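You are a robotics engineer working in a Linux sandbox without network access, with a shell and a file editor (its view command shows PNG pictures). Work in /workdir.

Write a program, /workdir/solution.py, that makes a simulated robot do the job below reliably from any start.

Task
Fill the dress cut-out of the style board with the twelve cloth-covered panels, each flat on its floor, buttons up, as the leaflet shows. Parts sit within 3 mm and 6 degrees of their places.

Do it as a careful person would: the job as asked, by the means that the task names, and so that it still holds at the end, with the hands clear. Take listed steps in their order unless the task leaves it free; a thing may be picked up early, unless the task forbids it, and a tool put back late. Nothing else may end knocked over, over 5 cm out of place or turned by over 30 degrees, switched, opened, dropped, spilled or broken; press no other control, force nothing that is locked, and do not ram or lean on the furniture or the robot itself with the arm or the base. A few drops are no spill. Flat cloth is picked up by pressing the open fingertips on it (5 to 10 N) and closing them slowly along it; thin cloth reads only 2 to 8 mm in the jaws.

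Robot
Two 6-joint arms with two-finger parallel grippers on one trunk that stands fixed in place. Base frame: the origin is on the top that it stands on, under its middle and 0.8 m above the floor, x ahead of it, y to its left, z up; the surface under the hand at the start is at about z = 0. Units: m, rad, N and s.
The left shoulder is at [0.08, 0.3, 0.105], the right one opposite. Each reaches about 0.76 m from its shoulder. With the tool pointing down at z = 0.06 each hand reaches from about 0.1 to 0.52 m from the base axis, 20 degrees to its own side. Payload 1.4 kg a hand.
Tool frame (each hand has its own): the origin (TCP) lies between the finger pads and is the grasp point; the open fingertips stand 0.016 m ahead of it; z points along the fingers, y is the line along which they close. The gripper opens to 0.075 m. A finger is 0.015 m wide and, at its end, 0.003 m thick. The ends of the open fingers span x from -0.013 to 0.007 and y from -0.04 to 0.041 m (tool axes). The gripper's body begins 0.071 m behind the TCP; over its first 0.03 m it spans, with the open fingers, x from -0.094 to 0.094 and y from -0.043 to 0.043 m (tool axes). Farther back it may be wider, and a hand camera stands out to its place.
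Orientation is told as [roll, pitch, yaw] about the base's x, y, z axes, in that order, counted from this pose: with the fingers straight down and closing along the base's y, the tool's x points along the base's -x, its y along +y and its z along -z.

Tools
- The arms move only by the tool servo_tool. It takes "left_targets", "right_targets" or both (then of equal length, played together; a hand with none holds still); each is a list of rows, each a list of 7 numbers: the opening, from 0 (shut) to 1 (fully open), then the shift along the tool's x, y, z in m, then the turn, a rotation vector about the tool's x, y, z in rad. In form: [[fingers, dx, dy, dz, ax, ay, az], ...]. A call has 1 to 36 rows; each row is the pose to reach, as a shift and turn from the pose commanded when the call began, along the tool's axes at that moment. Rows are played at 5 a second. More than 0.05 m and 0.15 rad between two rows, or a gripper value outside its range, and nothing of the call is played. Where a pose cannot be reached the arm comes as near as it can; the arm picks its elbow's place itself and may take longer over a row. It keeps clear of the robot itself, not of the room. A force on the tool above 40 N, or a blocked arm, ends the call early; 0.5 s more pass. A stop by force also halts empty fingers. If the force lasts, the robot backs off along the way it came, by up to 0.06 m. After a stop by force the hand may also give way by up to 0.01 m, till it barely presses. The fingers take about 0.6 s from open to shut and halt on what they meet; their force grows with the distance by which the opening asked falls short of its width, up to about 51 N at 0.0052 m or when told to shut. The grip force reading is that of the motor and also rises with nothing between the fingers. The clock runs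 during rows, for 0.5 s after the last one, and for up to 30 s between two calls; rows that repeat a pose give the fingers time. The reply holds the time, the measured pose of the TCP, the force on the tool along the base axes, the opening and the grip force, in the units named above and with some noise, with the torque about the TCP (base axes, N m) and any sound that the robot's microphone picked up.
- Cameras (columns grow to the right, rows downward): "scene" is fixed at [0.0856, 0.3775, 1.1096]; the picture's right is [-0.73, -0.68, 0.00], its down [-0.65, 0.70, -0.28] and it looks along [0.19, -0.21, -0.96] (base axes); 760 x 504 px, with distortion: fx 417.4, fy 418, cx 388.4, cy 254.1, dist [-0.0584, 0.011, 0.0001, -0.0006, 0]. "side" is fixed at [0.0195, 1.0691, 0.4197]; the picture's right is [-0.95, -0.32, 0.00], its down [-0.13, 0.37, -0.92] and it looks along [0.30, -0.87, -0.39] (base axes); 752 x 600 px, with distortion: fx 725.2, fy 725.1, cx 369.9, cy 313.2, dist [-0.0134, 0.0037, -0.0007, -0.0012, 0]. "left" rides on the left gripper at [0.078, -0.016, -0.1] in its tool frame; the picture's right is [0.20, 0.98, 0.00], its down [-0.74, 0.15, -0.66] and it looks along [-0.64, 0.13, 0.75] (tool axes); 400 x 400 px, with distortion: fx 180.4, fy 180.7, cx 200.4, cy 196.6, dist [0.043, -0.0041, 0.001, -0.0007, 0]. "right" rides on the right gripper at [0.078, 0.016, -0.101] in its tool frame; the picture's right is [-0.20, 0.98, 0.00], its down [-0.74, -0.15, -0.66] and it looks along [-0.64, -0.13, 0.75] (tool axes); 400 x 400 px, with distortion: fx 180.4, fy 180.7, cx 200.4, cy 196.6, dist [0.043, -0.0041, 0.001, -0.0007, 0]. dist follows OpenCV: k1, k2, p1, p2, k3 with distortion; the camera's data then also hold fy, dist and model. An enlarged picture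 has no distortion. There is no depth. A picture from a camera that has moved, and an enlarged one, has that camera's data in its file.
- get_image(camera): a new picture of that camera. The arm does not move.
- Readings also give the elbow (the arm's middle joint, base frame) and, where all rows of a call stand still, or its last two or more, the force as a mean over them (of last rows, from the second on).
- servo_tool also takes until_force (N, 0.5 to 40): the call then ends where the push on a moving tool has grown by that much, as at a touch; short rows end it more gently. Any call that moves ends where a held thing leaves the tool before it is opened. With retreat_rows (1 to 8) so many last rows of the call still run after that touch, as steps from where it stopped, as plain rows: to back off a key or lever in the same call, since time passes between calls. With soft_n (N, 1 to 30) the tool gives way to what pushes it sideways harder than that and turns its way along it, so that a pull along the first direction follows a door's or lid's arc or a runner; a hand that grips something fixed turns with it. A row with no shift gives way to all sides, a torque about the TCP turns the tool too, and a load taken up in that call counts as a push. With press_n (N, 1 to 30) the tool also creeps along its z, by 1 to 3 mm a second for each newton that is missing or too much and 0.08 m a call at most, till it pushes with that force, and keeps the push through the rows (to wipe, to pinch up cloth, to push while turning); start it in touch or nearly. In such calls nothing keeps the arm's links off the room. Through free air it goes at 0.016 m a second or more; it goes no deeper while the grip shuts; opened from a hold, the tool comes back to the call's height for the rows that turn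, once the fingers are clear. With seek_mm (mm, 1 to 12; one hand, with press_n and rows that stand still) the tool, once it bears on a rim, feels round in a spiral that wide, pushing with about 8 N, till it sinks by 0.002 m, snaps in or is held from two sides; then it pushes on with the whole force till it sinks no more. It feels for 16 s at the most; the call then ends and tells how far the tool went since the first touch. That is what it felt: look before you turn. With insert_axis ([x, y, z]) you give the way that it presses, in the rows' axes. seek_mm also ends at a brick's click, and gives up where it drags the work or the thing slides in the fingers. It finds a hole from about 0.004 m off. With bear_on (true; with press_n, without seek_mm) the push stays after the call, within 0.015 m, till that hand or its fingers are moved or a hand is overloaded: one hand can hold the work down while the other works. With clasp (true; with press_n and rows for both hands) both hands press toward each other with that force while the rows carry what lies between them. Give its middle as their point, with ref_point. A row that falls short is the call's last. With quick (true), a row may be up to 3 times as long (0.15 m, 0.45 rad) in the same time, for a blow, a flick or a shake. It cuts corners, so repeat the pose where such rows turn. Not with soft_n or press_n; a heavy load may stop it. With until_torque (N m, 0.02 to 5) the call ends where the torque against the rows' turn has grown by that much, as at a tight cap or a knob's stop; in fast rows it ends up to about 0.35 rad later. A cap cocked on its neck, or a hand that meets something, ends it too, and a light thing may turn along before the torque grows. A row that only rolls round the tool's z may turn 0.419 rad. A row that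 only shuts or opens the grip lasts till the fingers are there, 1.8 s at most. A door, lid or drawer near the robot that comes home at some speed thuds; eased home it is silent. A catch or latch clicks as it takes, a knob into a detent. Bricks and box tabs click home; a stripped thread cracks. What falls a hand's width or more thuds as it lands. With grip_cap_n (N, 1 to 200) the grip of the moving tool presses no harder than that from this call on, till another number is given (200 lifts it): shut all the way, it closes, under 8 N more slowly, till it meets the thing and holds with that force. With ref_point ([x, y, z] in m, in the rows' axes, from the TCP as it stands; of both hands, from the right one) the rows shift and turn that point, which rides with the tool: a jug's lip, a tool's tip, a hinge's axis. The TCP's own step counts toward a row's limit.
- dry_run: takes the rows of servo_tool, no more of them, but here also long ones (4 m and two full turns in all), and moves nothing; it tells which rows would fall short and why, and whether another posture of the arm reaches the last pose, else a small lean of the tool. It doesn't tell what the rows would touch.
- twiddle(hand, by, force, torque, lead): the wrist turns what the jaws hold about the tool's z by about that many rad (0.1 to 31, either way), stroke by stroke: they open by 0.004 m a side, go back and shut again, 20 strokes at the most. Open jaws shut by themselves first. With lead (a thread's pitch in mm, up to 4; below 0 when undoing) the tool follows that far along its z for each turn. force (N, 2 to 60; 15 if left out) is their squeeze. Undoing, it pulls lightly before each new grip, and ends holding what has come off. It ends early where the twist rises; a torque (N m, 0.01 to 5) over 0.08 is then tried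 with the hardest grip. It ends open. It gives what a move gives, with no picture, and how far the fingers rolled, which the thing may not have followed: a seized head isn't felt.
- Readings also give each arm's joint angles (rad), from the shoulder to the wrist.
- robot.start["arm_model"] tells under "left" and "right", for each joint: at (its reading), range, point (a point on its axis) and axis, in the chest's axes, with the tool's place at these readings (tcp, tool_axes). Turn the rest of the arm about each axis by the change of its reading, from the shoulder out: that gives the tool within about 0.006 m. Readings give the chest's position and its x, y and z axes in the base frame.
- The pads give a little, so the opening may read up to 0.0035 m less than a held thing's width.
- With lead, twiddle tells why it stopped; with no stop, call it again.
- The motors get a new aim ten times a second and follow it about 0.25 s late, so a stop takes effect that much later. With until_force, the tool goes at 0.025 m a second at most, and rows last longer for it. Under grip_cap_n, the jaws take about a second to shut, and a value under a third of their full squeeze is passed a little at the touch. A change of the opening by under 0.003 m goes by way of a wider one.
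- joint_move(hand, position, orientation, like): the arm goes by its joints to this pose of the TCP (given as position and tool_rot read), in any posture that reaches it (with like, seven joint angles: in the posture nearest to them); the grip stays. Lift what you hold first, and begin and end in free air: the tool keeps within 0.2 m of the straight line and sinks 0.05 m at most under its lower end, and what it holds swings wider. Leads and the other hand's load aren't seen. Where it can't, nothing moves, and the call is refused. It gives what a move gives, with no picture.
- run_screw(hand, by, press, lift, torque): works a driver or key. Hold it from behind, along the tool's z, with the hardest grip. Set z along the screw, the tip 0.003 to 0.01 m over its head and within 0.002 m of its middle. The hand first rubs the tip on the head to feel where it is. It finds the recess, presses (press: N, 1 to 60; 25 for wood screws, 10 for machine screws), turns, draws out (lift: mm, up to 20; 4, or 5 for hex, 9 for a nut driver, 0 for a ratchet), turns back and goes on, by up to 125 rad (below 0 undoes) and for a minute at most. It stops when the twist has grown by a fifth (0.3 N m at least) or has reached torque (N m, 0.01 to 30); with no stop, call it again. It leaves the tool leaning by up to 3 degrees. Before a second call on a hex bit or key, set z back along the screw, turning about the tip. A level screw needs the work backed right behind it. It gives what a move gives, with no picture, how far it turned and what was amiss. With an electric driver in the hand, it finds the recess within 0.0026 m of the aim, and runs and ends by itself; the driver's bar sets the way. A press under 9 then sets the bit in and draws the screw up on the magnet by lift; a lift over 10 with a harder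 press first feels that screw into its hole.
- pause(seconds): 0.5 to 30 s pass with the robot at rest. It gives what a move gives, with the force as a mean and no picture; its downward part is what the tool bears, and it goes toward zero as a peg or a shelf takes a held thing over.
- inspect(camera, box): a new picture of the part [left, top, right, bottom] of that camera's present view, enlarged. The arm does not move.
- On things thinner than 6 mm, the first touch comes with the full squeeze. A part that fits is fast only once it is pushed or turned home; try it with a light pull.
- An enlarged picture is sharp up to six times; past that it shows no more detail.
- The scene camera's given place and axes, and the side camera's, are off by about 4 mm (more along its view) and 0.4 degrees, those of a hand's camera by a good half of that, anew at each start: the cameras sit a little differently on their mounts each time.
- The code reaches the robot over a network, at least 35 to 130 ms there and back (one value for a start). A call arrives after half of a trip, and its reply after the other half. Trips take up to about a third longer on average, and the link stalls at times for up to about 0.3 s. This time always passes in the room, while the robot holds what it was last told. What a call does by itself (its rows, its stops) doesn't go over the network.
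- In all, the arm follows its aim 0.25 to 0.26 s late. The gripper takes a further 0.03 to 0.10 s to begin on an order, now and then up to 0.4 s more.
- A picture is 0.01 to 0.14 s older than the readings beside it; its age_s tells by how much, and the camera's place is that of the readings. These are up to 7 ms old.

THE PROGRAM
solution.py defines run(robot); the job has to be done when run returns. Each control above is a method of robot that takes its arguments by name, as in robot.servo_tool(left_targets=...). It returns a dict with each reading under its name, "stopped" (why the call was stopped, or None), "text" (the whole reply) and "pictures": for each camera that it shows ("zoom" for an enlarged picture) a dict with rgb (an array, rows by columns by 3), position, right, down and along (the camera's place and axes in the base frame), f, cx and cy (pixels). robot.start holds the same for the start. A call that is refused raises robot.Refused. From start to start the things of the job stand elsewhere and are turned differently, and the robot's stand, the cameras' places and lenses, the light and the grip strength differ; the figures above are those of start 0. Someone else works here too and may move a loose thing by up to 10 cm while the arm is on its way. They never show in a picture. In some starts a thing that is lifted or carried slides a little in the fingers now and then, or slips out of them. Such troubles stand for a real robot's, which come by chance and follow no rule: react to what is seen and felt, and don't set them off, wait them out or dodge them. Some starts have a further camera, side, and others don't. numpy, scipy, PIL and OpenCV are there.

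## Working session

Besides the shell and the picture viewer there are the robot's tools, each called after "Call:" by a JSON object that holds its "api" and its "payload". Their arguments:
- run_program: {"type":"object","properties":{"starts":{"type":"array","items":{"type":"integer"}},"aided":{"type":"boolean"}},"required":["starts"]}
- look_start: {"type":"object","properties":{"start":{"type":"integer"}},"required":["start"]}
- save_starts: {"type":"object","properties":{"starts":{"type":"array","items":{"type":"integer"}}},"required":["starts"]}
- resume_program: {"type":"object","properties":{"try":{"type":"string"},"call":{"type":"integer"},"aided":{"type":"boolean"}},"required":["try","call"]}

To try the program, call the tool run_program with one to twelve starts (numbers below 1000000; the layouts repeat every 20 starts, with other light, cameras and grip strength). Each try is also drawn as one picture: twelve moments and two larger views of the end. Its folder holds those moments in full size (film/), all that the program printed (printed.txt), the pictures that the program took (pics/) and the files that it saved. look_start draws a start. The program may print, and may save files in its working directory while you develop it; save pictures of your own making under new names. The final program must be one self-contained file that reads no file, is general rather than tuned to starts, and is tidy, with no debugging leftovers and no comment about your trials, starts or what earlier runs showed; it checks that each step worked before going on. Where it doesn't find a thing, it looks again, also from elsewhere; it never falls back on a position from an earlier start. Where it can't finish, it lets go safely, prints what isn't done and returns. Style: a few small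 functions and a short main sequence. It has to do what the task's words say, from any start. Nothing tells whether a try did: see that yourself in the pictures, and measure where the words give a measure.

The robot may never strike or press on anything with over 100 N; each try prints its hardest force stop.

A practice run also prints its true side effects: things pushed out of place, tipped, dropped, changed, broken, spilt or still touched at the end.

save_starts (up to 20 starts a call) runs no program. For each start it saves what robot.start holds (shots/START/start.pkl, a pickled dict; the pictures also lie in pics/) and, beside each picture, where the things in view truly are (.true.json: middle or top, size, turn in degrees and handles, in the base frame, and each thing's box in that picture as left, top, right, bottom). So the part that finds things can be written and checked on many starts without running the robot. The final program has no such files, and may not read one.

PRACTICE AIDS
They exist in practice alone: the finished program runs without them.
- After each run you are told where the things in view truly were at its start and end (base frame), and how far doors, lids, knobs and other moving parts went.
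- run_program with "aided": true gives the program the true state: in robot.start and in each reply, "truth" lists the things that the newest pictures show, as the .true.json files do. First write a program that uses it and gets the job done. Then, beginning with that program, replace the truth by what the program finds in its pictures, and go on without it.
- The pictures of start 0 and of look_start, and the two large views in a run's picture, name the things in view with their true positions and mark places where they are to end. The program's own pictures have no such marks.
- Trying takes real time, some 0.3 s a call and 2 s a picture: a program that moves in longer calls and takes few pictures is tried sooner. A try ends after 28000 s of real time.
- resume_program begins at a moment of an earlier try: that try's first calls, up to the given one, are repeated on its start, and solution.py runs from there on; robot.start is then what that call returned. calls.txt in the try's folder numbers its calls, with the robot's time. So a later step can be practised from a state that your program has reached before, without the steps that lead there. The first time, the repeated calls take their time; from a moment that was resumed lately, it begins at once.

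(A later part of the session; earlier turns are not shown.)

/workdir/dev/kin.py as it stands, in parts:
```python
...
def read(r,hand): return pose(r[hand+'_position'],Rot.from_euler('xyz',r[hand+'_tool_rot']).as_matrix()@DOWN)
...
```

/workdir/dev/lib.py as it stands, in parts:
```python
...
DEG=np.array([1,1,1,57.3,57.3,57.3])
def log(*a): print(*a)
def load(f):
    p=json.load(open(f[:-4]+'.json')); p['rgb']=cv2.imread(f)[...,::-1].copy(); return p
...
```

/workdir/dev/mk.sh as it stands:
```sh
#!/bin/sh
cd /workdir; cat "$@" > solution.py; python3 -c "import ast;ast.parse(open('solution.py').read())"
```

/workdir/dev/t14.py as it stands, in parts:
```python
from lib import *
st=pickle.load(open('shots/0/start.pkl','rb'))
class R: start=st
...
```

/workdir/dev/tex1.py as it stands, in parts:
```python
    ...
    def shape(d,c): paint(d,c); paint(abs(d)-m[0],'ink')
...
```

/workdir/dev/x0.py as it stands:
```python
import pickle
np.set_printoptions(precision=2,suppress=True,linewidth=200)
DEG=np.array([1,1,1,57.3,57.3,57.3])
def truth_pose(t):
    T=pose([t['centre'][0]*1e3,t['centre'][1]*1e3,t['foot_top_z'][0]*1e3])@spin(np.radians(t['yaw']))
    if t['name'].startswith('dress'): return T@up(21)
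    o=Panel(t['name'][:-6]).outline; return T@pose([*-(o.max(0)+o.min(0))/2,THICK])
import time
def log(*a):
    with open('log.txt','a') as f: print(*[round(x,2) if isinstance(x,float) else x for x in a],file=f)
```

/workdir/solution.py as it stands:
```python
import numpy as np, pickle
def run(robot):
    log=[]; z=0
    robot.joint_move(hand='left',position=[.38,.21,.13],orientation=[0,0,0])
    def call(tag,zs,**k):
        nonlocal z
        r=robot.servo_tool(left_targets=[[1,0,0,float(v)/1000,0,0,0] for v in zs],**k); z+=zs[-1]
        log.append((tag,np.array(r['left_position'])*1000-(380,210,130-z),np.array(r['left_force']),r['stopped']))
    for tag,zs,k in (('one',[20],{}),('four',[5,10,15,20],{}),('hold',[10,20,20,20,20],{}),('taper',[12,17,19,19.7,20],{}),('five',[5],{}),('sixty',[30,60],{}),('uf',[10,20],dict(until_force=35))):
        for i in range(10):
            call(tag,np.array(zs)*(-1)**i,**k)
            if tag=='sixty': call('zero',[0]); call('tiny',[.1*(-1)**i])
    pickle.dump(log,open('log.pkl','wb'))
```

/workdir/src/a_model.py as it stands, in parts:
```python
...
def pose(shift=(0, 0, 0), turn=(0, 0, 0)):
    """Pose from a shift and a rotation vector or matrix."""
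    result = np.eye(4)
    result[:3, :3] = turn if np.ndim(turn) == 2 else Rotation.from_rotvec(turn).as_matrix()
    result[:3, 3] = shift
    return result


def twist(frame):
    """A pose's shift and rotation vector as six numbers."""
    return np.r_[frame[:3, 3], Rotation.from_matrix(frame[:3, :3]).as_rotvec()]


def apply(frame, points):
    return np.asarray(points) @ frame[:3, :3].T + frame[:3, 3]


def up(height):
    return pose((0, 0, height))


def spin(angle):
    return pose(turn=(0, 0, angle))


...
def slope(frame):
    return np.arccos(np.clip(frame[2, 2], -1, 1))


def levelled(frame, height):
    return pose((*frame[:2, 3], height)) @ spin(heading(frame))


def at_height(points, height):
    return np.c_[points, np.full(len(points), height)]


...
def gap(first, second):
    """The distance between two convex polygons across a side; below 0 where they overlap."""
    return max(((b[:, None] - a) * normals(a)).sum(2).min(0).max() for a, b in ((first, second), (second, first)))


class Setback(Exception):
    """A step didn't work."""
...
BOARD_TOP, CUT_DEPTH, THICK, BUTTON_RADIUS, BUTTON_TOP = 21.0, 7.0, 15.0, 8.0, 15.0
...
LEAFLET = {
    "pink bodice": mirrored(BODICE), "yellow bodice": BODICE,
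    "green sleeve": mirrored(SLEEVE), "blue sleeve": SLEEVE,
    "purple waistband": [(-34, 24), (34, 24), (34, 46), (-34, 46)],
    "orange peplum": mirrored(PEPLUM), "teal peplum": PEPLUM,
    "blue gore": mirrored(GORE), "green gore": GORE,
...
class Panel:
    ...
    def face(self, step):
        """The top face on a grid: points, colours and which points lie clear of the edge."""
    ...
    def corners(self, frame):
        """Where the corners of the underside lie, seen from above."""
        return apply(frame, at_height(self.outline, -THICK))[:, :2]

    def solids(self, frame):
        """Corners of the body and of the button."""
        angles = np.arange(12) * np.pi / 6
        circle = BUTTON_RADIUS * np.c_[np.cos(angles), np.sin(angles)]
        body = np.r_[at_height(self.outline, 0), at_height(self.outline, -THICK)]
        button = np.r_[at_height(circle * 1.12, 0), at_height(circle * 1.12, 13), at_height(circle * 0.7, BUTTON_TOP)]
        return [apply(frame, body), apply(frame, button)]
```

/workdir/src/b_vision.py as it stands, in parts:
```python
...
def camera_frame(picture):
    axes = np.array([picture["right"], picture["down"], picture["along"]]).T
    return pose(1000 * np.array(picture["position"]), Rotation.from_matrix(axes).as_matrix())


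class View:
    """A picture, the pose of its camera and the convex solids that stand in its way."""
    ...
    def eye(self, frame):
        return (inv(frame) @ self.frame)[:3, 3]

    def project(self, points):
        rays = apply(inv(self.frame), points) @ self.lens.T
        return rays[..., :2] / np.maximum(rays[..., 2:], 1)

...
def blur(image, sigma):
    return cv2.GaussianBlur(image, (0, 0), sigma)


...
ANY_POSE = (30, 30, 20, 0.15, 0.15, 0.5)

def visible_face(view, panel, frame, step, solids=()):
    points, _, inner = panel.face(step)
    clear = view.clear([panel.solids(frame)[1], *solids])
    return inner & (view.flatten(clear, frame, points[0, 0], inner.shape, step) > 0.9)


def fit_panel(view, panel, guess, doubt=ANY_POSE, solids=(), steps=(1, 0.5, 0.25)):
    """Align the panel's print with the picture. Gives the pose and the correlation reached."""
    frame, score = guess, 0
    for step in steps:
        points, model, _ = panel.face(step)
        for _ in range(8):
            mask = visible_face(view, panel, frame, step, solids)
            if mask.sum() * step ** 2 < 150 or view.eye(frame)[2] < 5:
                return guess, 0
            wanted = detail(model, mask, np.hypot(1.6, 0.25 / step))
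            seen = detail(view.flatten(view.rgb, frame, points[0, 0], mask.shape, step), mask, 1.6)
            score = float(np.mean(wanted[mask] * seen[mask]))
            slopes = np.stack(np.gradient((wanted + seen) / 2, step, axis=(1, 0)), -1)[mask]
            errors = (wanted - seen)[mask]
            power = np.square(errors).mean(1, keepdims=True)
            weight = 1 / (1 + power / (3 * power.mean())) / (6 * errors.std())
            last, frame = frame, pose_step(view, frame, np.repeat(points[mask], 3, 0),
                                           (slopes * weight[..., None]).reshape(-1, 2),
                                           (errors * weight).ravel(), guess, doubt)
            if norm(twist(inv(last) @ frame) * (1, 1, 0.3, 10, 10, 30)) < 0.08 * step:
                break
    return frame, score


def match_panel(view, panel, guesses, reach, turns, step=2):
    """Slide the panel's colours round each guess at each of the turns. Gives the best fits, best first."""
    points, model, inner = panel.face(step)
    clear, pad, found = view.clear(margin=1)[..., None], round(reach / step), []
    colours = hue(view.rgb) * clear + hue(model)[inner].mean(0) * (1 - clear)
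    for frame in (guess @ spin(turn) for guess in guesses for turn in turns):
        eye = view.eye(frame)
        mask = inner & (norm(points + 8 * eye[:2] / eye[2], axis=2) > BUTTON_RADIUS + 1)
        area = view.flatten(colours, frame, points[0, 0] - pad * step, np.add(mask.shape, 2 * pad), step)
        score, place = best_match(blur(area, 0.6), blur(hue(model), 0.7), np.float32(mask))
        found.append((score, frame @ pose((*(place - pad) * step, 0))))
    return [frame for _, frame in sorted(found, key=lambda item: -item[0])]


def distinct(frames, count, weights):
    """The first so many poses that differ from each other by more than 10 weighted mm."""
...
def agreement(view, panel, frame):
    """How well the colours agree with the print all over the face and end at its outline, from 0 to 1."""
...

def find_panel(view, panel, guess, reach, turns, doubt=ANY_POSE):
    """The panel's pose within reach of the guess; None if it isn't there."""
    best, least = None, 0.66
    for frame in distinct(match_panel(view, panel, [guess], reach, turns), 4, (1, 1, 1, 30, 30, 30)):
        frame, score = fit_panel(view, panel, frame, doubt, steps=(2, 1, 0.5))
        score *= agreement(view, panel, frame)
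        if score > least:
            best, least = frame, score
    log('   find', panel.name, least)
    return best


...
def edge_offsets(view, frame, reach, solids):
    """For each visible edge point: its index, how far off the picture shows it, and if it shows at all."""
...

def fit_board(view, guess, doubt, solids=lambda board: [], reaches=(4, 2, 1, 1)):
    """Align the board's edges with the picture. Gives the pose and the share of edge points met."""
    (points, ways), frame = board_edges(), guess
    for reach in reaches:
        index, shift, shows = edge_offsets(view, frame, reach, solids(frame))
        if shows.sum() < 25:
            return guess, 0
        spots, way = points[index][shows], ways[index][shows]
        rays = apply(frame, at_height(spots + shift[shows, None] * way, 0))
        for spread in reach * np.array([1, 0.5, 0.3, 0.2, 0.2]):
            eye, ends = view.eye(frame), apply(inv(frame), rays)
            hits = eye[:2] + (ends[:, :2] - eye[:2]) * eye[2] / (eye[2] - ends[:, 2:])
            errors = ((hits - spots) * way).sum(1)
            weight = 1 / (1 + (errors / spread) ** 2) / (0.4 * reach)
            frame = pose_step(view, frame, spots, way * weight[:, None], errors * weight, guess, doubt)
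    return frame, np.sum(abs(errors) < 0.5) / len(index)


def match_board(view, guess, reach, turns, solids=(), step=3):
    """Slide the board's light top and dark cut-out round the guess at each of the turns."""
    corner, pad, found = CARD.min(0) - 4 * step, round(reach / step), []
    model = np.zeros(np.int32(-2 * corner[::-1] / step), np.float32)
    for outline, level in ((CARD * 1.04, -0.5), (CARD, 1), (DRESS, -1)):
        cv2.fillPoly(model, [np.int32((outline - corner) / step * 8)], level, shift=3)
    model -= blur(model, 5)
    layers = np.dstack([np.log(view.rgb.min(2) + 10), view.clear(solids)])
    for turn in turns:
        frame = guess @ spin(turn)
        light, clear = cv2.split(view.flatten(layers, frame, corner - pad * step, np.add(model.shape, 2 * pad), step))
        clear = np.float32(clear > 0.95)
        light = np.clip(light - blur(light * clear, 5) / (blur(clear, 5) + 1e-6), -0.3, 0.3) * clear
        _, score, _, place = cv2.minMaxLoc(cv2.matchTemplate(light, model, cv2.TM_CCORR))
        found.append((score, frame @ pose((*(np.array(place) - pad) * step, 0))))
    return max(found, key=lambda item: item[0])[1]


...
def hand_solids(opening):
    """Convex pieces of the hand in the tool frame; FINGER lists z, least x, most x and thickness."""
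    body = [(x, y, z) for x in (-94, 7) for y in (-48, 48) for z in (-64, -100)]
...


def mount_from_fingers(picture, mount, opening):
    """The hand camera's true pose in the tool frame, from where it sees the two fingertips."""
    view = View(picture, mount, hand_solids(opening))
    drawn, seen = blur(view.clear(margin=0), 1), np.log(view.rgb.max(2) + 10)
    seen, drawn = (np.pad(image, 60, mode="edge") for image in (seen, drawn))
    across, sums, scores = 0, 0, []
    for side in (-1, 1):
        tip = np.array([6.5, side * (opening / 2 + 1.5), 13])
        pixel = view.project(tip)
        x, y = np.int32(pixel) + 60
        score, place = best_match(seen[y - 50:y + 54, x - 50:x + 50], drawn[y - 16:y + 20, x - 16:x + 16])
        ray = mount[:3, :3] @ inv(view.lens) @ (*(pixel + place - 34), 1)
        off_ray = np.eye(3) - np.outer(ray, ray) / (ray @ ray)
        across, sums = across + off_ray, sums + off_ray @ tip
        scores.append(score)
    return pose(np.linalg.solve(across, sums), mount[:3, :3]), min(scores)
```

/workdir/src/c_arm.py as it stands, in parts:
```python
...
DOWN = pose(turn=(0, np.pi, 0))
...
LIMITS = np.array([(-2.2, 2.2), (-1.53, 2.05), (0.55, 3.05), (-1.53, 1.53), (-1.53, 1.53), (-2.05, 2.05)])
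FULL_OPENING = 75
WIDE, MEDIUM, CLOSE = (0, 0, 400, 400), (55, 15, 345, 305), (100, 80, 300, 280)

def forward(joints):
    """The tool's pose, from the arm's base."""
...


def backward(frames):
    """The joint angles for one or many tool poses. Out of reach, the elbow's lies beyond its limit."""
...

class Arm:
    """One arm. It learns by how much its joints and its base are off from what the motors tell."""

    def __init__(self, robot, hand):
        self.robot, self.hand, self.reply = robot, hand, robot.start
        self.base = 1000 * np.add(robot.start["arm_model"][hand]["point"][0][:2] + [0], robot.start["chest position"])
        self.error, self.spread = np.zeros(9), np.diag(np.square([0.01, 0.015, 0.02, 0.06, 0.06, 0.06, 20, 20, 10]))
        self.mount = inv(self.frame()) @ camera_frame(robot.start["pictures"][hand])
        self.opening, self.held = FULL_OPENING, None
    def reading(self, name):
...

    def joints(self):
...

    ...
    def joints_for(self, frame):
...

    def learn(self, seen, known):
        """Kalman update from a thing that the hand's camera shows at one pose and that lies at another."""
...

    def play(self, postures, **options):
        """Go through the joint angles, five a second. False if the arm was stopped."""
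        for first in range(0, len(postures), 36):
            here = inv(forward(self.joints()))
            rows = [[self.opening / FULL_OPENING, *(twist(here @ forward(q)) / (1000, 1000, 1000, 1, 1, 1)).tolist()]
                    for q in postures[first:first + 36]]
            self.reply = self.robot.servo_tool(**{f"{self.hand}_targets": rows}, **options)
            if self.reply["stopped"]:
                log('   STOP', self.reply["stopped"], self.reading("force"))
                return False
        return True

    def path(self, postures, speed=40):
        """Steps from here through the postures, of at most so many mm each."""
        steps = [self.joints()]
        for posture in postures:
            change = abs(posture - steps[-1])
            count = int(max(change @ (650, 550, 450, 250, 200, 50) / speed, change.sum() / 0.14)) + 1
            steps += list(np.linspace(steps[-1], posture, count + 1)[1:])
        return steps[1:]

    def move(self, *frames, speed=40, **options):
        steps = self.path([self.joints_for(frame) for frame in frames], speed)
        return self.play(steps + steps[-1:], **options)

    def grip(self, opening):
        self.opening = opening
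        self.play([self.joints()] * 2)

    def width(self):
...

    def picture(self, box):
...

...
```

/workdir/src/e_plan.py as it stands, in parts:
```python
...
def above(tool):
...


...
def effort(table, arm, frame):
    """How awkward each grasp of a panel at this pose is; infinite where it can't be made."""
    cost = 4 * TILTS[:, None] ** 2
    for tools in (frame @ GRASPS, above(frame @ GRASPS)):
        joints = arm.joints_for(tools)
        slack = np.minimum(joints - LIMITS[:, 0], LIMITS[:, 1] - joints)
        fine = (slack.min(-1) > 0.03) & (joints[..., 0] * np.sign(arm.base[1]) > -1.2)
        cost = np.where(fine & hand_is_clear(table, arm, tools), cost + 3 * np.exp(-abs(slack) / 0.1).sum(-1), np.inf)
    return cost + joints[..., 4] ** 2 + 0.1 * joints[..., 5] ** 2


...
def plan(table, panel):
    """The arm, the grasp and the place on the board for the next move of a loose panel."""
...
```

```bash
cd /workdir; cp -r src dev/src_v1; python3 - <<'E'
import re
def sub(f,a,b,n=1):
    s=open(f).read(); assert s.count(a)>=1,(f,a); open(f,'w').write(s.replace(a,b) if n==0 else s.replace(a,b,n))
A,B,C,D='src/a_model.py','src/b_vision.py','src/c_arm.py','src/d_table.py'
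sub(A,'''def at_height(points''','''def rigid(source, target):
    """The pose that best takes the source points to the target points."""
    turn = Rotation.align_vectors(target - target.mean(0), source - source.mean(0))[0]
    return pose(target.mean(0) - turn.apply(source.mean(0)), turn.as_matrix())


def at_height(points''')
sub(A,'''    def solids(self, frame):
        """Corners of the body and of the button."""''','''    def solids(self, frame, depth=THICK):
        """Corners of the body, down to the depth, and of the button."""''')
sub(A,'''at_height(self.outline, 0), at_height(self.outline, -THICK)]''','''at_height(self.outline, 0), at_height(self.outline, -depth)]''')
sub(A,'''        return [apply(frame, body), apply(frame, button)]
''','''        return [apply(frame, body), apply(frame, button)]

    def sits(self, frame):
        """Whether the panel, at this pose in the board's frame, lies on the floor at its place."""
        miss = twist(inv(self.seat) @ frame)
        highest = apply(frame, at_height(self.outline, CUT_DEPTH - THICK))[:, 2].max()
        return norm(miss[:2]) < 3 and abs(miss[5]) < np.radians(6) and abs(miss[2]) < 1.5 and highest < 2.5
''')
sub(B,'''def visible_face(view, panel, frame, step, solids=()):
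    points, _, inner = panel.face(step)
    clear = view.clear([panel.solids(frame)[1], *solids])''','''def visible_face(view, panel, frame, step):
    points, _, inner = panel.face(step)
    clear = view.clear(panel.solids(frame)[1:])''')
sub(B,'''doubt=ANY_POSE, solids=(), steps=(1, 0.5, 0.25)):''','''doubt=ANY_POSE):''')
sub(B,'''    for step in steps:''','''    for step in (2, 1, 0.5):''')
sub(B,'''visible_face(view, panel, frame, step, solids)''','''visible_face(view, panel, frame, step)''')
sub(B,'''def find_panel(view, panel, guess, reach, turns, doubt=ANY_POSE):
    """The panel's pose within reach of the guess; None if it isn't there."""''','''def find_panel(view, panel, guesses, reach, turns):
    """The panel's pose within reach of one of the guesses; None if it isn't there."""''')
sub(B,'''match_panel(view, panel, [guess], reach''','''match_panel(view, panel, guesses, reach''')
sub(B,'''fit_panel(view, panel, frame, doubt, steps=(2, 1, 0.5))''','''fit_panel(view, panel, frame)''')
sub(B,'''def fit_board(view, guess, doubt, solids=lambda board: [], reaches=(4, 2, 1, 1)):''','''def fit_board(view, guess, doubt, solids, reaches):''')
sub(B,'''def match_board(view, guess, reach, turns, solids=(), step=3):''','''def match_board(view, guess, reach, turns, step=3):''')
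sub(B,'''view.clear(solids)])
    for turn''','''view.clear()])
    for turn''')
sub(B,'''def mount_from_fingers(picture, mount, opening):
    """The hand camera's true pose in the tool frame, from where it sees the two fingertips."""
    view = View(picture, mount, hand_solids(opening))
    drawn, seen = blur(view.clear(margin=0), 1), np.log(view.rgb.max(2) + 10)
    seen, drawn = (np.pad(image, 60, mode="edge") for image in (seen, drawn))''','''def mount_from_fingers(pictures, mount, opening):
    """The hand camera's true pose in the tool frame, from where the two fingertips stay dark in all pictures."""
    view = View(pictures[0], mount, hand_solids(opening))
    seen = np.log(np.float32([picture["rgb"] for picture in pictures]).max((0, 3)) + 10)
    seen, drawn = (np.pad(image, 60, mode="edge") for image in (seen, blur(view.clear(margin=0), 1)))''')
sub(B,'''    return pose(np.linalg.solve(across, sums), mount[:3, :3]), min(scores)
''','''    place = np.linalg.solve(across, sums)
    log('mount', place - mount[:3, 3], scores)
    return pose(place, mount[:3, :3]) if min(scores) > 0.75 and norm(place - mount[:3, 3]) < 9 else mount
''')
s=open(C).read()
i,j=s.index('    def play('),s.index('    def grip(')
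s=s[:i]+'''    def play(self, postures, **options):
        """Go through the joint angles, five a second."""
        for first in range(0, len(postures), 36):
            here = inv(forward(self.joints()))
            rows = [[self.opening / FULL_OPENING, *(twist(here @ forward(q)) / (1000, 1000, 1000, 1, 1, 1)).tolist()]
                    for q in postures[first:first + 36]]
            try:
                self.reply = self.robot.servo_tool(**{f"{self.hand}_targets": rows}, **options)
            except self.robot.Refused as refusal:
                raise Setback(f"a move was refused: {refusal}")
            log('      call', len(rows), options.keys(), [l for l in self.reply['text'].split('\\n') if not l.startswith(('left_', 'right_', 'chest'))], self.reading("force"))
            if self.reply["stopped"]:
                raise Setback(f"the {self.hand} arm stopped: {self.reply['stopped']}")

    def move(self, *frames, speed, **options):
        """Take the tool through the poses in steps of at most so many mm, and ease it to rest."""
        steps = [self.joints()]
        for posture in map(self.joints_for, frames):
            change = abs(posture - steps[-1])
            count = int(max(change @ (650, 550, 450, 250, 200, 50) / speed, change.sum() / 0.14)) + 1
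            steps += list(np.linspace(steps[-1], posture, count + 1)[1:])
        if slack(steps[-1]).min() < -0.2:
            raise Setback(f"the {self.hand} arm doesn't reach there")
        self.play(steps[1:-1] + [steps[-1] + rest * (steps[-2] - steps[-1]) for rest in EASE], **options)

'''+s[j:]
s=s.replace('''class Arm:''','''def slack(joints):
    return np.minimum(joints - LIMITS[:, 0], LIMITS[:, 1] - joints)


class Arm:''').replace('FULL_OPENING = 75\n','FULL_OPENING, EASE = 75, (0.4, 0.15, 0.05, 0.015, 0)\n')
open(C,'w').write(s)
sub('src/e_plan.py','''        slack = np.minimum(joints - LIMITS[:, 0], LIMITS[:, 1] - joints)
        fine = (slack.min(-1) > 0.03)''','''        room = slack(joints)
        fine = (room.min(-1) > 0.03)''')
sub('src/e_plan.py','abs(slack)','abs(room)')
E
cat > src/d_table.py <<'E'

# ---------------------------------------------------------------- finding things

LOOSE_TOP = THICK + 4.5    # between a panel on the table and one on a tray
FLAT, ROUGHLY, CLOSELY = (30, 30, 5, 0.01, 0.01, 0.5), (5, 5, 2, 0.01, 0.01, 0.03), (1, 1, 0.3, 0.003, 0.003, 0.006)
ALL_ROUND, NEARLY = np.radians(np.arange(0, 360, 10)), np.radians([-10, -5, 0, 5, 10])
CRUISE = 92
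PARKED, ASIDE = dict(left=1.85, right=-0.9), dict(left=-0.5, right=0.5)


class Table:
    """The robot, its arms and where things were last seen."""

    def __init__(self, robot):
        self.robot, self.arms = robot, [Arm(robot, hand) for hand in ("left", "right")]
        self.panels = [Panel(name) for name in LEAFLET]
        self.board = self.board_guess()
        self.leaflet = self.board @ pose((0, 185, -BOARD_TOP))    # its foot; it stands behind the board

    def laid(self, board):
        """The solids of the panels in the cut-out, as far as they hide its rim."""
        return [solid for p in self.panels if p.laid is not None for solid in p.solids(board @ p.laid, 4)]

    def look(self, frame=None, radius=100):
        """The scene camera's view of a place, or of everything."""
        whole = View(self.robot.start["pictures"]["scene"])
        size = np.array(whole.rgb.shape[1::-1])
        box = np.r_[0, 0, size]
        if frame is not None:
            half = radius * whole.lens[0, 0] / apply(inv(whole.frame), frame[:3, 3])[2]
            middle = np.clip(whole.project(frame[:3, 3]), half, size - half)
            box = np.r_[middle - half, middle + half]
        return View(self.robot.inspect(camera="scene", box=np.int32(box).tolist())["pictures"]["zoom"])

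    def board_guess(self):
        return match_board(self.look(), pose((400, 120, BOARD_TOP)), 390, np.radians(np.arange(0, 360, 3)))


def travel(table, arm, goal):
    """Take the hand over the things on the table and round the front of the leaflet."""
    start, way = arm.frame(), []
    first, last = arm.joints(), arm.joints_for(goal)
    for share in np.linspace(0, 1, 2 + int(norm((goal - start)[:3, 3]) / 30))[1:-1]:
        frame = arm.frame(first + share * (last - first))
        frame[2, 3] = max(CRUISE, start[2, 3] + share * (goal - start)[2, 3])
        while np.all(abs(apply(inv(table.leaflet), frame[:3, 3])[:2] - (0, 130)) < (290, 200)):
            frame[:2, 3] += 0.02 * (arm.base[:2] - frame[:2, 3])
        way.append(frame)
    arm.move(*way, goal, speed=48)


def park(table, arm, swings=PARKED):
    goal = pose((*arm.base[:2], 0)) @ spin(swings[arm.hand]) @ pose((270, 0, 120)) @ DOWN
    if norm((goal - arm.frame())[:3, 3]) > 50:
        travel(table, arm, goal)


def find_board(table):
    """Look for the board with the scene camera: where it was, then all over the table."""
    for anywhere in (False, True):
        guess = table.board_guess() if anywhere else table.board
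        frame, share = fit_board(table.look(guess, 210), guess, FLAT, table.laid, (8, 4, 2, 1, 1))
        log('board scene', anywhere, share, twist(frame) * DEG)
        if share > 0.35:
            table.board = levelled(frame, BOARD_TOP)
            return True
    return False


def find_loose(table, overview, panel):
    """Look for a panel all over the table with the scene camera."""
    tiles = [pose((x, y, LOOSE_TOP)) for x in (200, 600) for y in (-280, 120, 520)]
    for spot in distinct(match_panel(overview, panel, tiles, 280, ALL_ROUND, 3), 6, (0.3, 0.3, 0, 0, 0, 0)):
        found = find_panel(table.look(spot), panel, [spot], 36, ALL_ROUND)
        if found is not None:
            log('loose', panel.name, twist(found) * DEG, slope(found) * 57.3)
            return found
    return None


def survey(table):
    """Find the board and the panels whose place isn't known; move the arms if they may hide some."""
    for swings in (PARKED, ASIDE):
        missing = [panel for panel in table.panels if panel.laid is None and panel.loose is None]
        if missing:
            for arm in table.arms:
                park(table, arm, swings)
            find_board(table)
            overview = table.look()
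            for panel in missing:
                panel.loose = find_loose(table, overview, panel)


def see_laid(view, panels, board):
    """The poses of those of the laid panels that show."""
    fits = {panel: fit_panel(view, panel, board @ panel.laid) for panel in panels}
    log('     marks', [(p.name, round(s, 2), (twist(inv(board @ p.laid) @ f) * DEG).round(1).tolist()) for p, (f, s) in fits.items()])
    return {panel: frame for panel, (frame, score) in fits.items() if score * agreement(view, panel, frame) > 0.55}


def see_board(table, arm, view, doubt=ROUGHLY):
    """The board's pose in a hand's view, from the rim and the laid panels near the hand; None if it doesn't show."""
    near = [p for p in table.panels if p.laid is not None and norm((table.board @ p.laid - arm.frame())[:2, 3]) < 110]
    for lost in (False, True):
        guess = match_board(view, table.board, 120, np.radians(np.arange(-30, 31, 3))) if lost else table.board
        board, share = fit_board(view, guess, ANY_POSE if lost else doubt, table.laid, (12, 8) * lost + (6, 4, 2, 1, 1))
        marks = see_laid(view, near, board if share > 0.5 else guess)
        log('     rim', lost, share, twist(inv(table.board) @ board) * DEG)
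        if marks:
            rim = board  # log
            board = rigid(np.concatenate([p.solids(p.laid)[0] for p in marks]),
                          np.concatenate([p.solids(frame)[0] for p, frame in marks.items()]))
            log('     by marks', twist(inv(rim) @ board) * DEG)
            board, share = fit_board(view, board, CLOSELY, table.laid, (2, 1, 1))
            log('     both', share, twist(inv(rim) @ board) * DEG)
            for panel, frame in marks.items():
                panel.laid = inv(board) @ frame
        if marks or share > 0.6:
            return board
    return None


def calibrate(table, arm):
    """Learn the camera's place from the fingertips, and the arm's error from the board as two cameras see it."""
    fingers, looks = [arm.picture(CLOSE)], 0
    for x, y, turn in ((0, -60, 0), (50, 20, -0.7), (-50, 20, 0.7), (0, -100, 0.4), (60, -30, 0)):
        way = apply(table.board, (x, y, 0))[:2] - arm.base[:2]
        place = pose((np.clip(norm(way), 280, 480), 0, 115)) @ spin(turn) @ pose(turn=(0, -norm(way) / 1400, 0))
        travel(table, arm, pose((*arm.base[:2], 0)) @ spin(np.arctan2(way[1], way[0])) @ place @ DOWN)
        fingers.append(arm.picture(CLOSE))
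        seen = see_board(table, arm, arm.look(WIDE), ANY_POSE) if find_board(table) else None
        if seen is not None:
            log('calib', twist(inv(table.board) @ seen) * DEG)
            arm.learn(seen, table.board)
            log('error', arm.error * ([57.3] * 6 + [1] * 3))
            looks += 1
        if looks == 3:
            break
    arm.mount = mount_from_fingers(fingers, arm.mount, arm.width())
E
cat > src/f_job.py <<'E'

# ---------------------------------------------------------------- picking and laying

OPEN, AJAR, HOVER = 36, 25, CUT_DEPTH + 3


def spot(arm, panel, guess):
    """A panel's pose as the hand's camera shows it: at the guess, else moved, raised or tipped."""
    seen = find_panel(arm.look(MEDIUM), panel, [guess], 36, NEARLY)
    if seen is None:
        tips = [np.eye(4)] + [pose(turn=(0.35 * np.cos(a), 0.35 * np.sin(a), 0)) for a in ALL_ROUND[::9]]
        guesses = [levelled(guess, height) @ tip for height in (LOOSE_TOP, LOOSE_TOP + 25) for tip in tips]
        seen = find_panel(arm.look(WIDE), panel, guesses, 110, ALL_ROUND)
    return seen if seen is None or slope(seen) > 0.04 else levelled(seen, seen[2, 3])


def pick(table, arm, panel, grasp):
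    """Look at a loose panel from above, take it by its button and lift it."""
    arm.opening, expected = OPEN, panel.loose
    travel(table, arm, above(expected @ grasp))
    panel.loose = spot(arm, panel, expected)
    if panel.loose is None or norm(twist(inv(expected) @ panel.loose) * (1, 1, 0.5, 100, 100, 100)) > 40:
        raise Setback("it isn't where it was")
    log(' seen', twist(inv(expected) @ panel.loose) * DEG, panel.loose[2, 3])
    arm.move(above(panel.loose @ grasp), up(15) @ panel.loose @ grasp, speed=25)
    seen, score = fit_panel(arm.look(CLOSE), panel, panel.loose, ROUGHLY)
    log(' near', twist(inv(panel.loose) @ seen) * DEG, score)
    if score < 0.6:
        raise Setback("it doesn't show between the fingers")
    arm.move(up(10) @ seen @ grasp, seen @ grasp, speed=12)
    log(' at', twist(inv(seen @ grasp) @ arm.frame()) * DEG)
    arm.grip(0)
    log(' grip', arm.width(), arm.reading("finger_force"))
    if not 8 < arm.width() < 20:
        raise Setback("the fingers don't hold its button")
    arm.held = inv(grasp)
    arm.move(up(12) @ seen @ grasp, above(seen @ grasp), speed=25)


def sight(table, arm, panel):
    """Where the held panel is, in the board's frame."""
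    view, tool = arm.look(MEDIUM), arm.frame()
    frame, score = fit_panel(view, panel, tool @ arm.held)
    if score < 0.7:
        tips = [pose(turn=(0.3 * np.cos(a), 0.3 * np.sin(a), 0)) for a in ALL_ROUND[::9]]
        frame = find_panel(view, panel, [tool @ arm.held @ tip for tip in [np.eye(4), *tips]], 16, 3 * NEARLY)
    if frame is None or arm.width() < 8:
        raise Setback("it doesn't show in the fingers")
    change = twist(inv(tool @ arm.held) @ frame) * DEG  # log
    arm.held = inv(tool) @ frame
    view.blockers += panel.solids(frame)
    board = see_board(table, arm, view)
    if board is None:
        raise Setback("the board doesn't show")
    arm.learn(board, levelled(board, BOARD_TOP))
    moved = twist(inv(table.board) @ board) * DEG  # log
    table.board = levelled(arm.frame() @ inv(tool) @ board, BOARD_TOP)
    log('  sight', twist(inv(panel.seat) @ inv(board) @ frame) * DEG, 'held', change.round(1), score, 'board', moved.round(1))
    return inv(board) @ frame


def shift(arm, now, *targets, **options):
    """Move the held panel from where it was sighted through poses in the board's frame."""
    board = arm.frame() @ arm.held @ inv(now)
    arm.move(*(board @ target @ inv(arm.held) for target in targets), **options)


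def bring(table, arm, panel, target, within):
    """Correct the held panel's pose by sight till it is near the target. Gives where it is."""
    now = sight(table, arm, panel)
    for _ in range(3):
        if norm(twist(inv(target) @ now) * (1, 1, 0.3, 30, 30, 50)) < within:
            break
        shift(arm, now, target, speed=25)
        now = sight(table, arm, panel)
    return now


def lower(arm, now, target):
    """Steer the held panel over the target and let it sink till it bears lightly."""
    down = arm.frame()[:3, :3].T @ (0, 0, -1)
    shift(arm, now, *[up((now - target)[2, 3]) @ target] * 6, speed=10, press_n=3, insert_axis=down.tolist())


def way_in(table, panel):
    """The shortest step aside from its seat that gives a panel room to pass the laid ones."""
    others = [p.corners(p.laid) for p in table.panels if p.laid is not None]

    def merit(step):
        return min([5] + [gap(panel.corners(step @ panel.seat), other) for other in others]) - norm(step[:2, 3]) / 20

    return max((pose((r * np.cos(a), r * np.sin(a), 0)) for r in (0, 4, 7, 12, 25, 45) for a in ALL_ROUND), key=merit)


def insert(table, arm, panel):
    """Come down beside the laid panels, slide up to them just over the card and sink into the cut-out."""
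    aside, hover = way_in(table, panel), up(HOVER) @ panel.seat
    for _ in range(3):
        now = bring(table, arm, panel, up(27) @ aside @ hover, 5)
        shift(arm, now, up(10) @ aside @ hover, aside @ hover, hover, speed=10)
        now = bring(table, arm, panel, hover, 1.5)
        for _ in range(4):
            lower(arm, now, panel.seat)
            now = sight(table, arm, panel)
            log(' LOWERED', panel.name, panel.sits(now))
            if panel.sits(now):
                return
        shift(arm, now, up(30) @ now, speed=15)
    raise Setback("it doesn't go in")


def rest_at(table, arm, panel, place):
    """Put the held panel down on the card, for a new grasp."""
    bring(table, arm, panel, up(35) @ place, 12)
    lower(arm, bring(table, arm, panel, up(7) @ place, 3), place)


def release(table, arm, panel):
    """Let go, draw back and see where the panel has stayed."""
    frame, arm.held, panel.loose = arm.frame() @ arm.held, None, None
    arm.grip(AJAR)
    arm.move(up(15) @ arm.frame(), above(arm.frame()), speed=25)
    view = arm.look(MEDIUM)
    panel.loose = find_panel(view, panel, [frame], 16, NEARLY)
    if panel.loose is not None:
        view.blockers += panel.solids(panel.loose, 4)
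        board = see_board(table, arm, view)
        log(' LEFT', panel.name, board is not None and twist(inv(board @ panel.seat) @ panel.loose) * DEG)
        if board is not None and panel.sits(inv(board) @ panel.loose):
            panel.laid, panel.loose = inv(board) @ panel.loose, None


def recover(table, arm, panel):
    """Back out after a setback: a panel that is still held goes back to where it was taken."""
    if arm.held is not None and arm.width() > 8:
        back = panel.loose @ inv(arm.held)
        arm.move(up(max(0, CRUISE - arm.frame()[2, 3])) @ arm.frame(), speed=20)
        travel(table, arm, above(back))
        arm.move(up(8) @ back, speed=15)
        lower(arm, arm.frame() @ arm.held, panel.loose)
    if arm.held is not None:
        arm.held = panel.loose = None
    arm.grip(AJAR)
    arm.move(up(max(0, CRUISE - arm.frame()[2, 3])) @ arm.frame(), speed=20)


def move_on(table, panel):
    """Take a loose panel to its seat, or to a rest on the way there."""
    if panel.loose is None:
        survey(table)
    if panel.loose is None:
        raise Setback("it can't be found")
    arm, grasp, place = plan(table, panel)
    try:
        for other in table.arms:
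            if other is not arm:
                park(table, other)
        pick(table, arm, panel, grasp)
        travel(table, arm, above(table.board @ place @ grasp))
        if place is panel.seat:
            insert(table, arm, panel)
        else:
            rest_at(table, arm, panel, place)
        release(table, arm, panel)
    except Setback as setback:
        log('SETBACK', panel.name, setback)
        recover(table, arm, panel)
        raise


def lay(table, panel):
    for _ in range(7):
        if panel.laid is None:
            try:
                move_on(table, panel)
            except Setback as setback:
                print(f"{panel.name}: {setback}")


def check(table):
    """With the hands clear, see which of the laid panels still sit at their places."""
    for arm in table.arms:
        park(table, arm)
    find_board(table)
    view = table.look(table.board, 170)
    for panel in table.panels:
        if panel.laid is not None:
            frame, score = fit_panel(view, panel, table.board @ panel.laid, ROUGHLY)
            log('CHECK', panel.name, score, agreement(view, panel, frame), twist(inv(table.board @ panel.seat) @ frame) * DEG, twist(inv(panel.seat) @ panel.laid) * DEG)


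def run(robot):
    table = Table(robot)
    survey(table)
    for arm in reversed(table.arms):
        for other in table.arms:
            park(table, other)
        calibrate(table, arm)
    for panel in table.panels:
        lay(table, panel)
    check(table)
    missing = [panel.name for panel in table.panels if panel.laid is None]
    print("Not in place: " + ", ".join(missing) if missing else "All twelve panels sit in the cut-out.")
E
cat > dev/t16.py <<'E'
from lib import *
st=pickle.load(open('shots/0/start.pkl','rb'))
class R: start=st
class T(Table):
    def __init__(s): s.panels=[Panel(n) for n in LEAFLET]
t=T(); a=Arm(R,'left'); t.board=pose((327,222,21))@spin(-np.pi/2)
for p in t.panels[:2]: p.laid=p.seat.copy()
P=t.panels[2]
for i in (175,177,179,181,183,185,187):
    p=load(f'runs/012_start0/pics/{i}_zoom.png')
    tool=camera_frame(p)@inv(a.mount); a.error=np.r_[np.radians([.19,-.52,-.24,-3.44,1.06,-4.11]),-19.44,12,-2.38]
    q=backward(pose(-a.base)@tool); tool=a.frame(q); a.joints=lambda q=q:q
    v=View(p,tool@a.mount,[apply(tool,s) for s in hand_solids(13.5)])
    t0=time.time()
    if i==175: f=find_panel(v,P,[pose(tool[:3,3]-(0,0,19))@spin(-np.pi/2)],16,NEARLY)
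    else: f,sc=fit_panel(v,P,tool@held); print('held',sc,twist(inv(tool@held)@f)*DEG)
    held=inv(tool)@f; v.blockers+=P.solids(f)
    b=see_board(t,a,v,ANY_POSE if i==175 else ROUGHLY); t.board=b
    print(i,'SIGHT',twist(inv(b@P.seat)@f)*DEG,len(edge_offsets(v,b,1,t.laid(b))[0]),round(time.time()-t0,2),[twist(inv(p.seat)@p.laid)*DEG for p in t.panels[:2]])
E
python3 dev/t16.py
```

```text
   find green sleeve 0.9360474224791541
     marks [('pink bodice', 0.93, [-0.8, 0.0, 0.2, 0.1, -0.2, 0.0]), ('yellow bodice', 0.91, [-0.5, -0.9, 0.2, 0.1, -0.0, -0.8])]
     rim False 1.0 [ 2.56  2.06  0.16 -0.18  0.23  0.34]
     by marks [-1.52 -0.41  0.03  0.13 -0.03 -0.54]
     both 1.0 [-0.17 -0.26  0.07  0.14 -0.05 -0.15]
175 SIGHT [ 2.15 -6.52 54.22  0.46 -1.2  -0.62] 76 0.33 [array([-0.91,  0.22, -0.02,  0.01, -0.11,  0.19]), array([-0.56, -0.51, -0.07, -0.01,  0.02, -0.63])]
held 0.9543218612670898 [-0.01  0.02 -0.04  0.01 -0.01 -0.03]
     marks [('pink bodice', 0.93, [0.0, -0.1, 0.1, 0.1, 0.0, -0.0]), ('yellow bodice', 0.93, [-0.1, -0.2, 0.3, 0.0, -0.0, -0.1])]
     rim False 1.0 [-0.43  0.15 -0.24 -0.13  0.18  0.09]
     by marks [-0.14 -0.1   0.03  0.09 -0.11 -0.07]
     both 1.0 [-0.06 -0.09  0.03  0.06 -0.06 -0.06]
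177 SIGHT [ 1.11 -2.1  32.88 -0.11 -0.9  -0.52] 47 0.21 [array([-0.92,  0.24, -0.04,  0.08, -0.01,  0.23]), array([-0.67, -0.57,  0.05, -0.03,  0.06, -0.63])]
held 0.953640878200531 [ 0.    0.    0.01  0.04  0.02 -0.02]
     marks [('pink bodice', 0.93, [0.1, -0.0, -0.0, 0.0, 0.0, -0.1]), ('yellow bodice', 0.92, [0.2, 0.0, -0.2, 0.0, -0.1, -0.1])]
     rim False 1.0 [ 0.14  0.17  0.02  0.   -0.    0.03]
     by marks [ 0.08 -0.01 -0.16  0.03  0.09 -0.04]
     both 1.0 [ 0.01  0.   -0.16  0.04  0.09 -0.  ]
179 SIGHT [-3.31 -1.67 15.71  0.06 -0.25 -0.57] 40 0.18 [array([-0.86,  0.21,  0.  ,  0.05, -0.06,  0.16]), array([-0.51, -0.56, -0.  , -0.03, -0.11, -0.71])]
held 0.9518205523490906 [ 0.01 -0.05  0.05 -0.04 -0.01  0.04]
     marks [('pink bodice', 0.94, [-0.0, -0.0, -0.0, 0.0, 0.0, 0.0]), ('yellow bodice', 0.92, [-0.0, -0.0, -0.0, 0.0, 0.1, -0.0])]
     rim False 1.0 [ 0.13  0.39  0.    0.02 -0.03  0.  ]
     by marks [-0.04 -0.01 -0.03  0.01  0.01 -0.01]
     both 1.0 [ 0.   -0.   -0.03  0.01  0.01 -0.  ]
181 SIGHT [-3.42 -0.55 15.58  0.11 -0.21 -0.51] 41 0.18 [array([-0.88,  0.21, -0.01,  0.04, -0.06,  0.17]), array([-0.55, -0.58,  0.  , -0.01, -0.04, -0.72])]
held 0.9523119926452637 [-0.01  0.02 -0.02  0.01  0.04  0.03]
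     marks [('pink bodice', 0.94, [-0.0, -0.2, 0.3, -0.0, -0.0, -0.0]), ('yellow bodice', 0.92, [0.1, -0.1, 0.2, 0.1, 0.2, 0.1])]
     rim False 1.0 [ 1.93 -0.5   0.01 -0.    0.   -0.27]
     by marks [ 0.06 -0.14  0.21  0.03  0.09  0.03]
     both 1.0 [-0.03 -0.2   0.2   0.03  0.09  0.03]
183 SIGHT [-3.94  1.59  9.31  0.55 -0.35 -0.55] 40 0.18 [array([-0.82,  0.25,  0.02,  0.01, -0.2 ,  0.11]), array([-0.44, -0.51, -0.01,  0.06,  0.06, -0.68])]
held 0.9513634443283081 [ 0.    0.01 -0.01  0.   -0.05 -0.04]
     marks [('pink bodice', 0.94, [0.1, -0.1, 0.0, -0.1, -0.0, 0.0]), ('yellow bodice', 0.91, [0.0, -0.2, 0.2, -0.2, -0.3, -0.0])]
     rim False 0 [ 0.  0.  0.  0.  0. -0.]
     by marks [ 0.09 -0.18  0.27 -0.09 -0.2  -0.01]
     both 0 [ 0.09 -0.18  0.27 -0.09 -0.2  -0.01]
185 SIGHT [-0.56  0.9   8.15  0.57 -0.2  -1.02] 23 0.13 [array([-0.75,  0.28, -0.02,  0.04, -0.01,  0.16]), array([-0.49, -0.54,  0.02, -0.01,  0.  , -0.67])]
held 0.9510796070098877 [-0.01  0.02 -0.05 -0.04  0.07  0.02]
     marks [('pink bodice', 0.94, [0.4, 0.0, 0.2, 0.1, -0.1, 0.0]), ('yellow bodice', 0.91, [0.4, -0.0, 0.4, 0.0, -0.1, -0.0])]
     rim False 0 [ 0.  0.  0. -0.  0.  0.]
     by marks [ 0.39  0.01  0.21  0.04 -0.12 -0.02]
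     both 0 [ 0.39  0.01  0.21  0.04 -0.12 -0.02]
187 SIGHT [-0.49  0.45  7.51  0.46 -0.09 -0.99] 12 0.13 [array([-0.73,  0.3 , -0.04,  0.08,  0.  ,  0.19]), array([-0.49, -0.56,  0.05, -0.03,  0.07, -0.67])]
```

```bash
cd /workdir; dev/mk.sh src/*.py dev/x0.py
```

```text
(no output)
```

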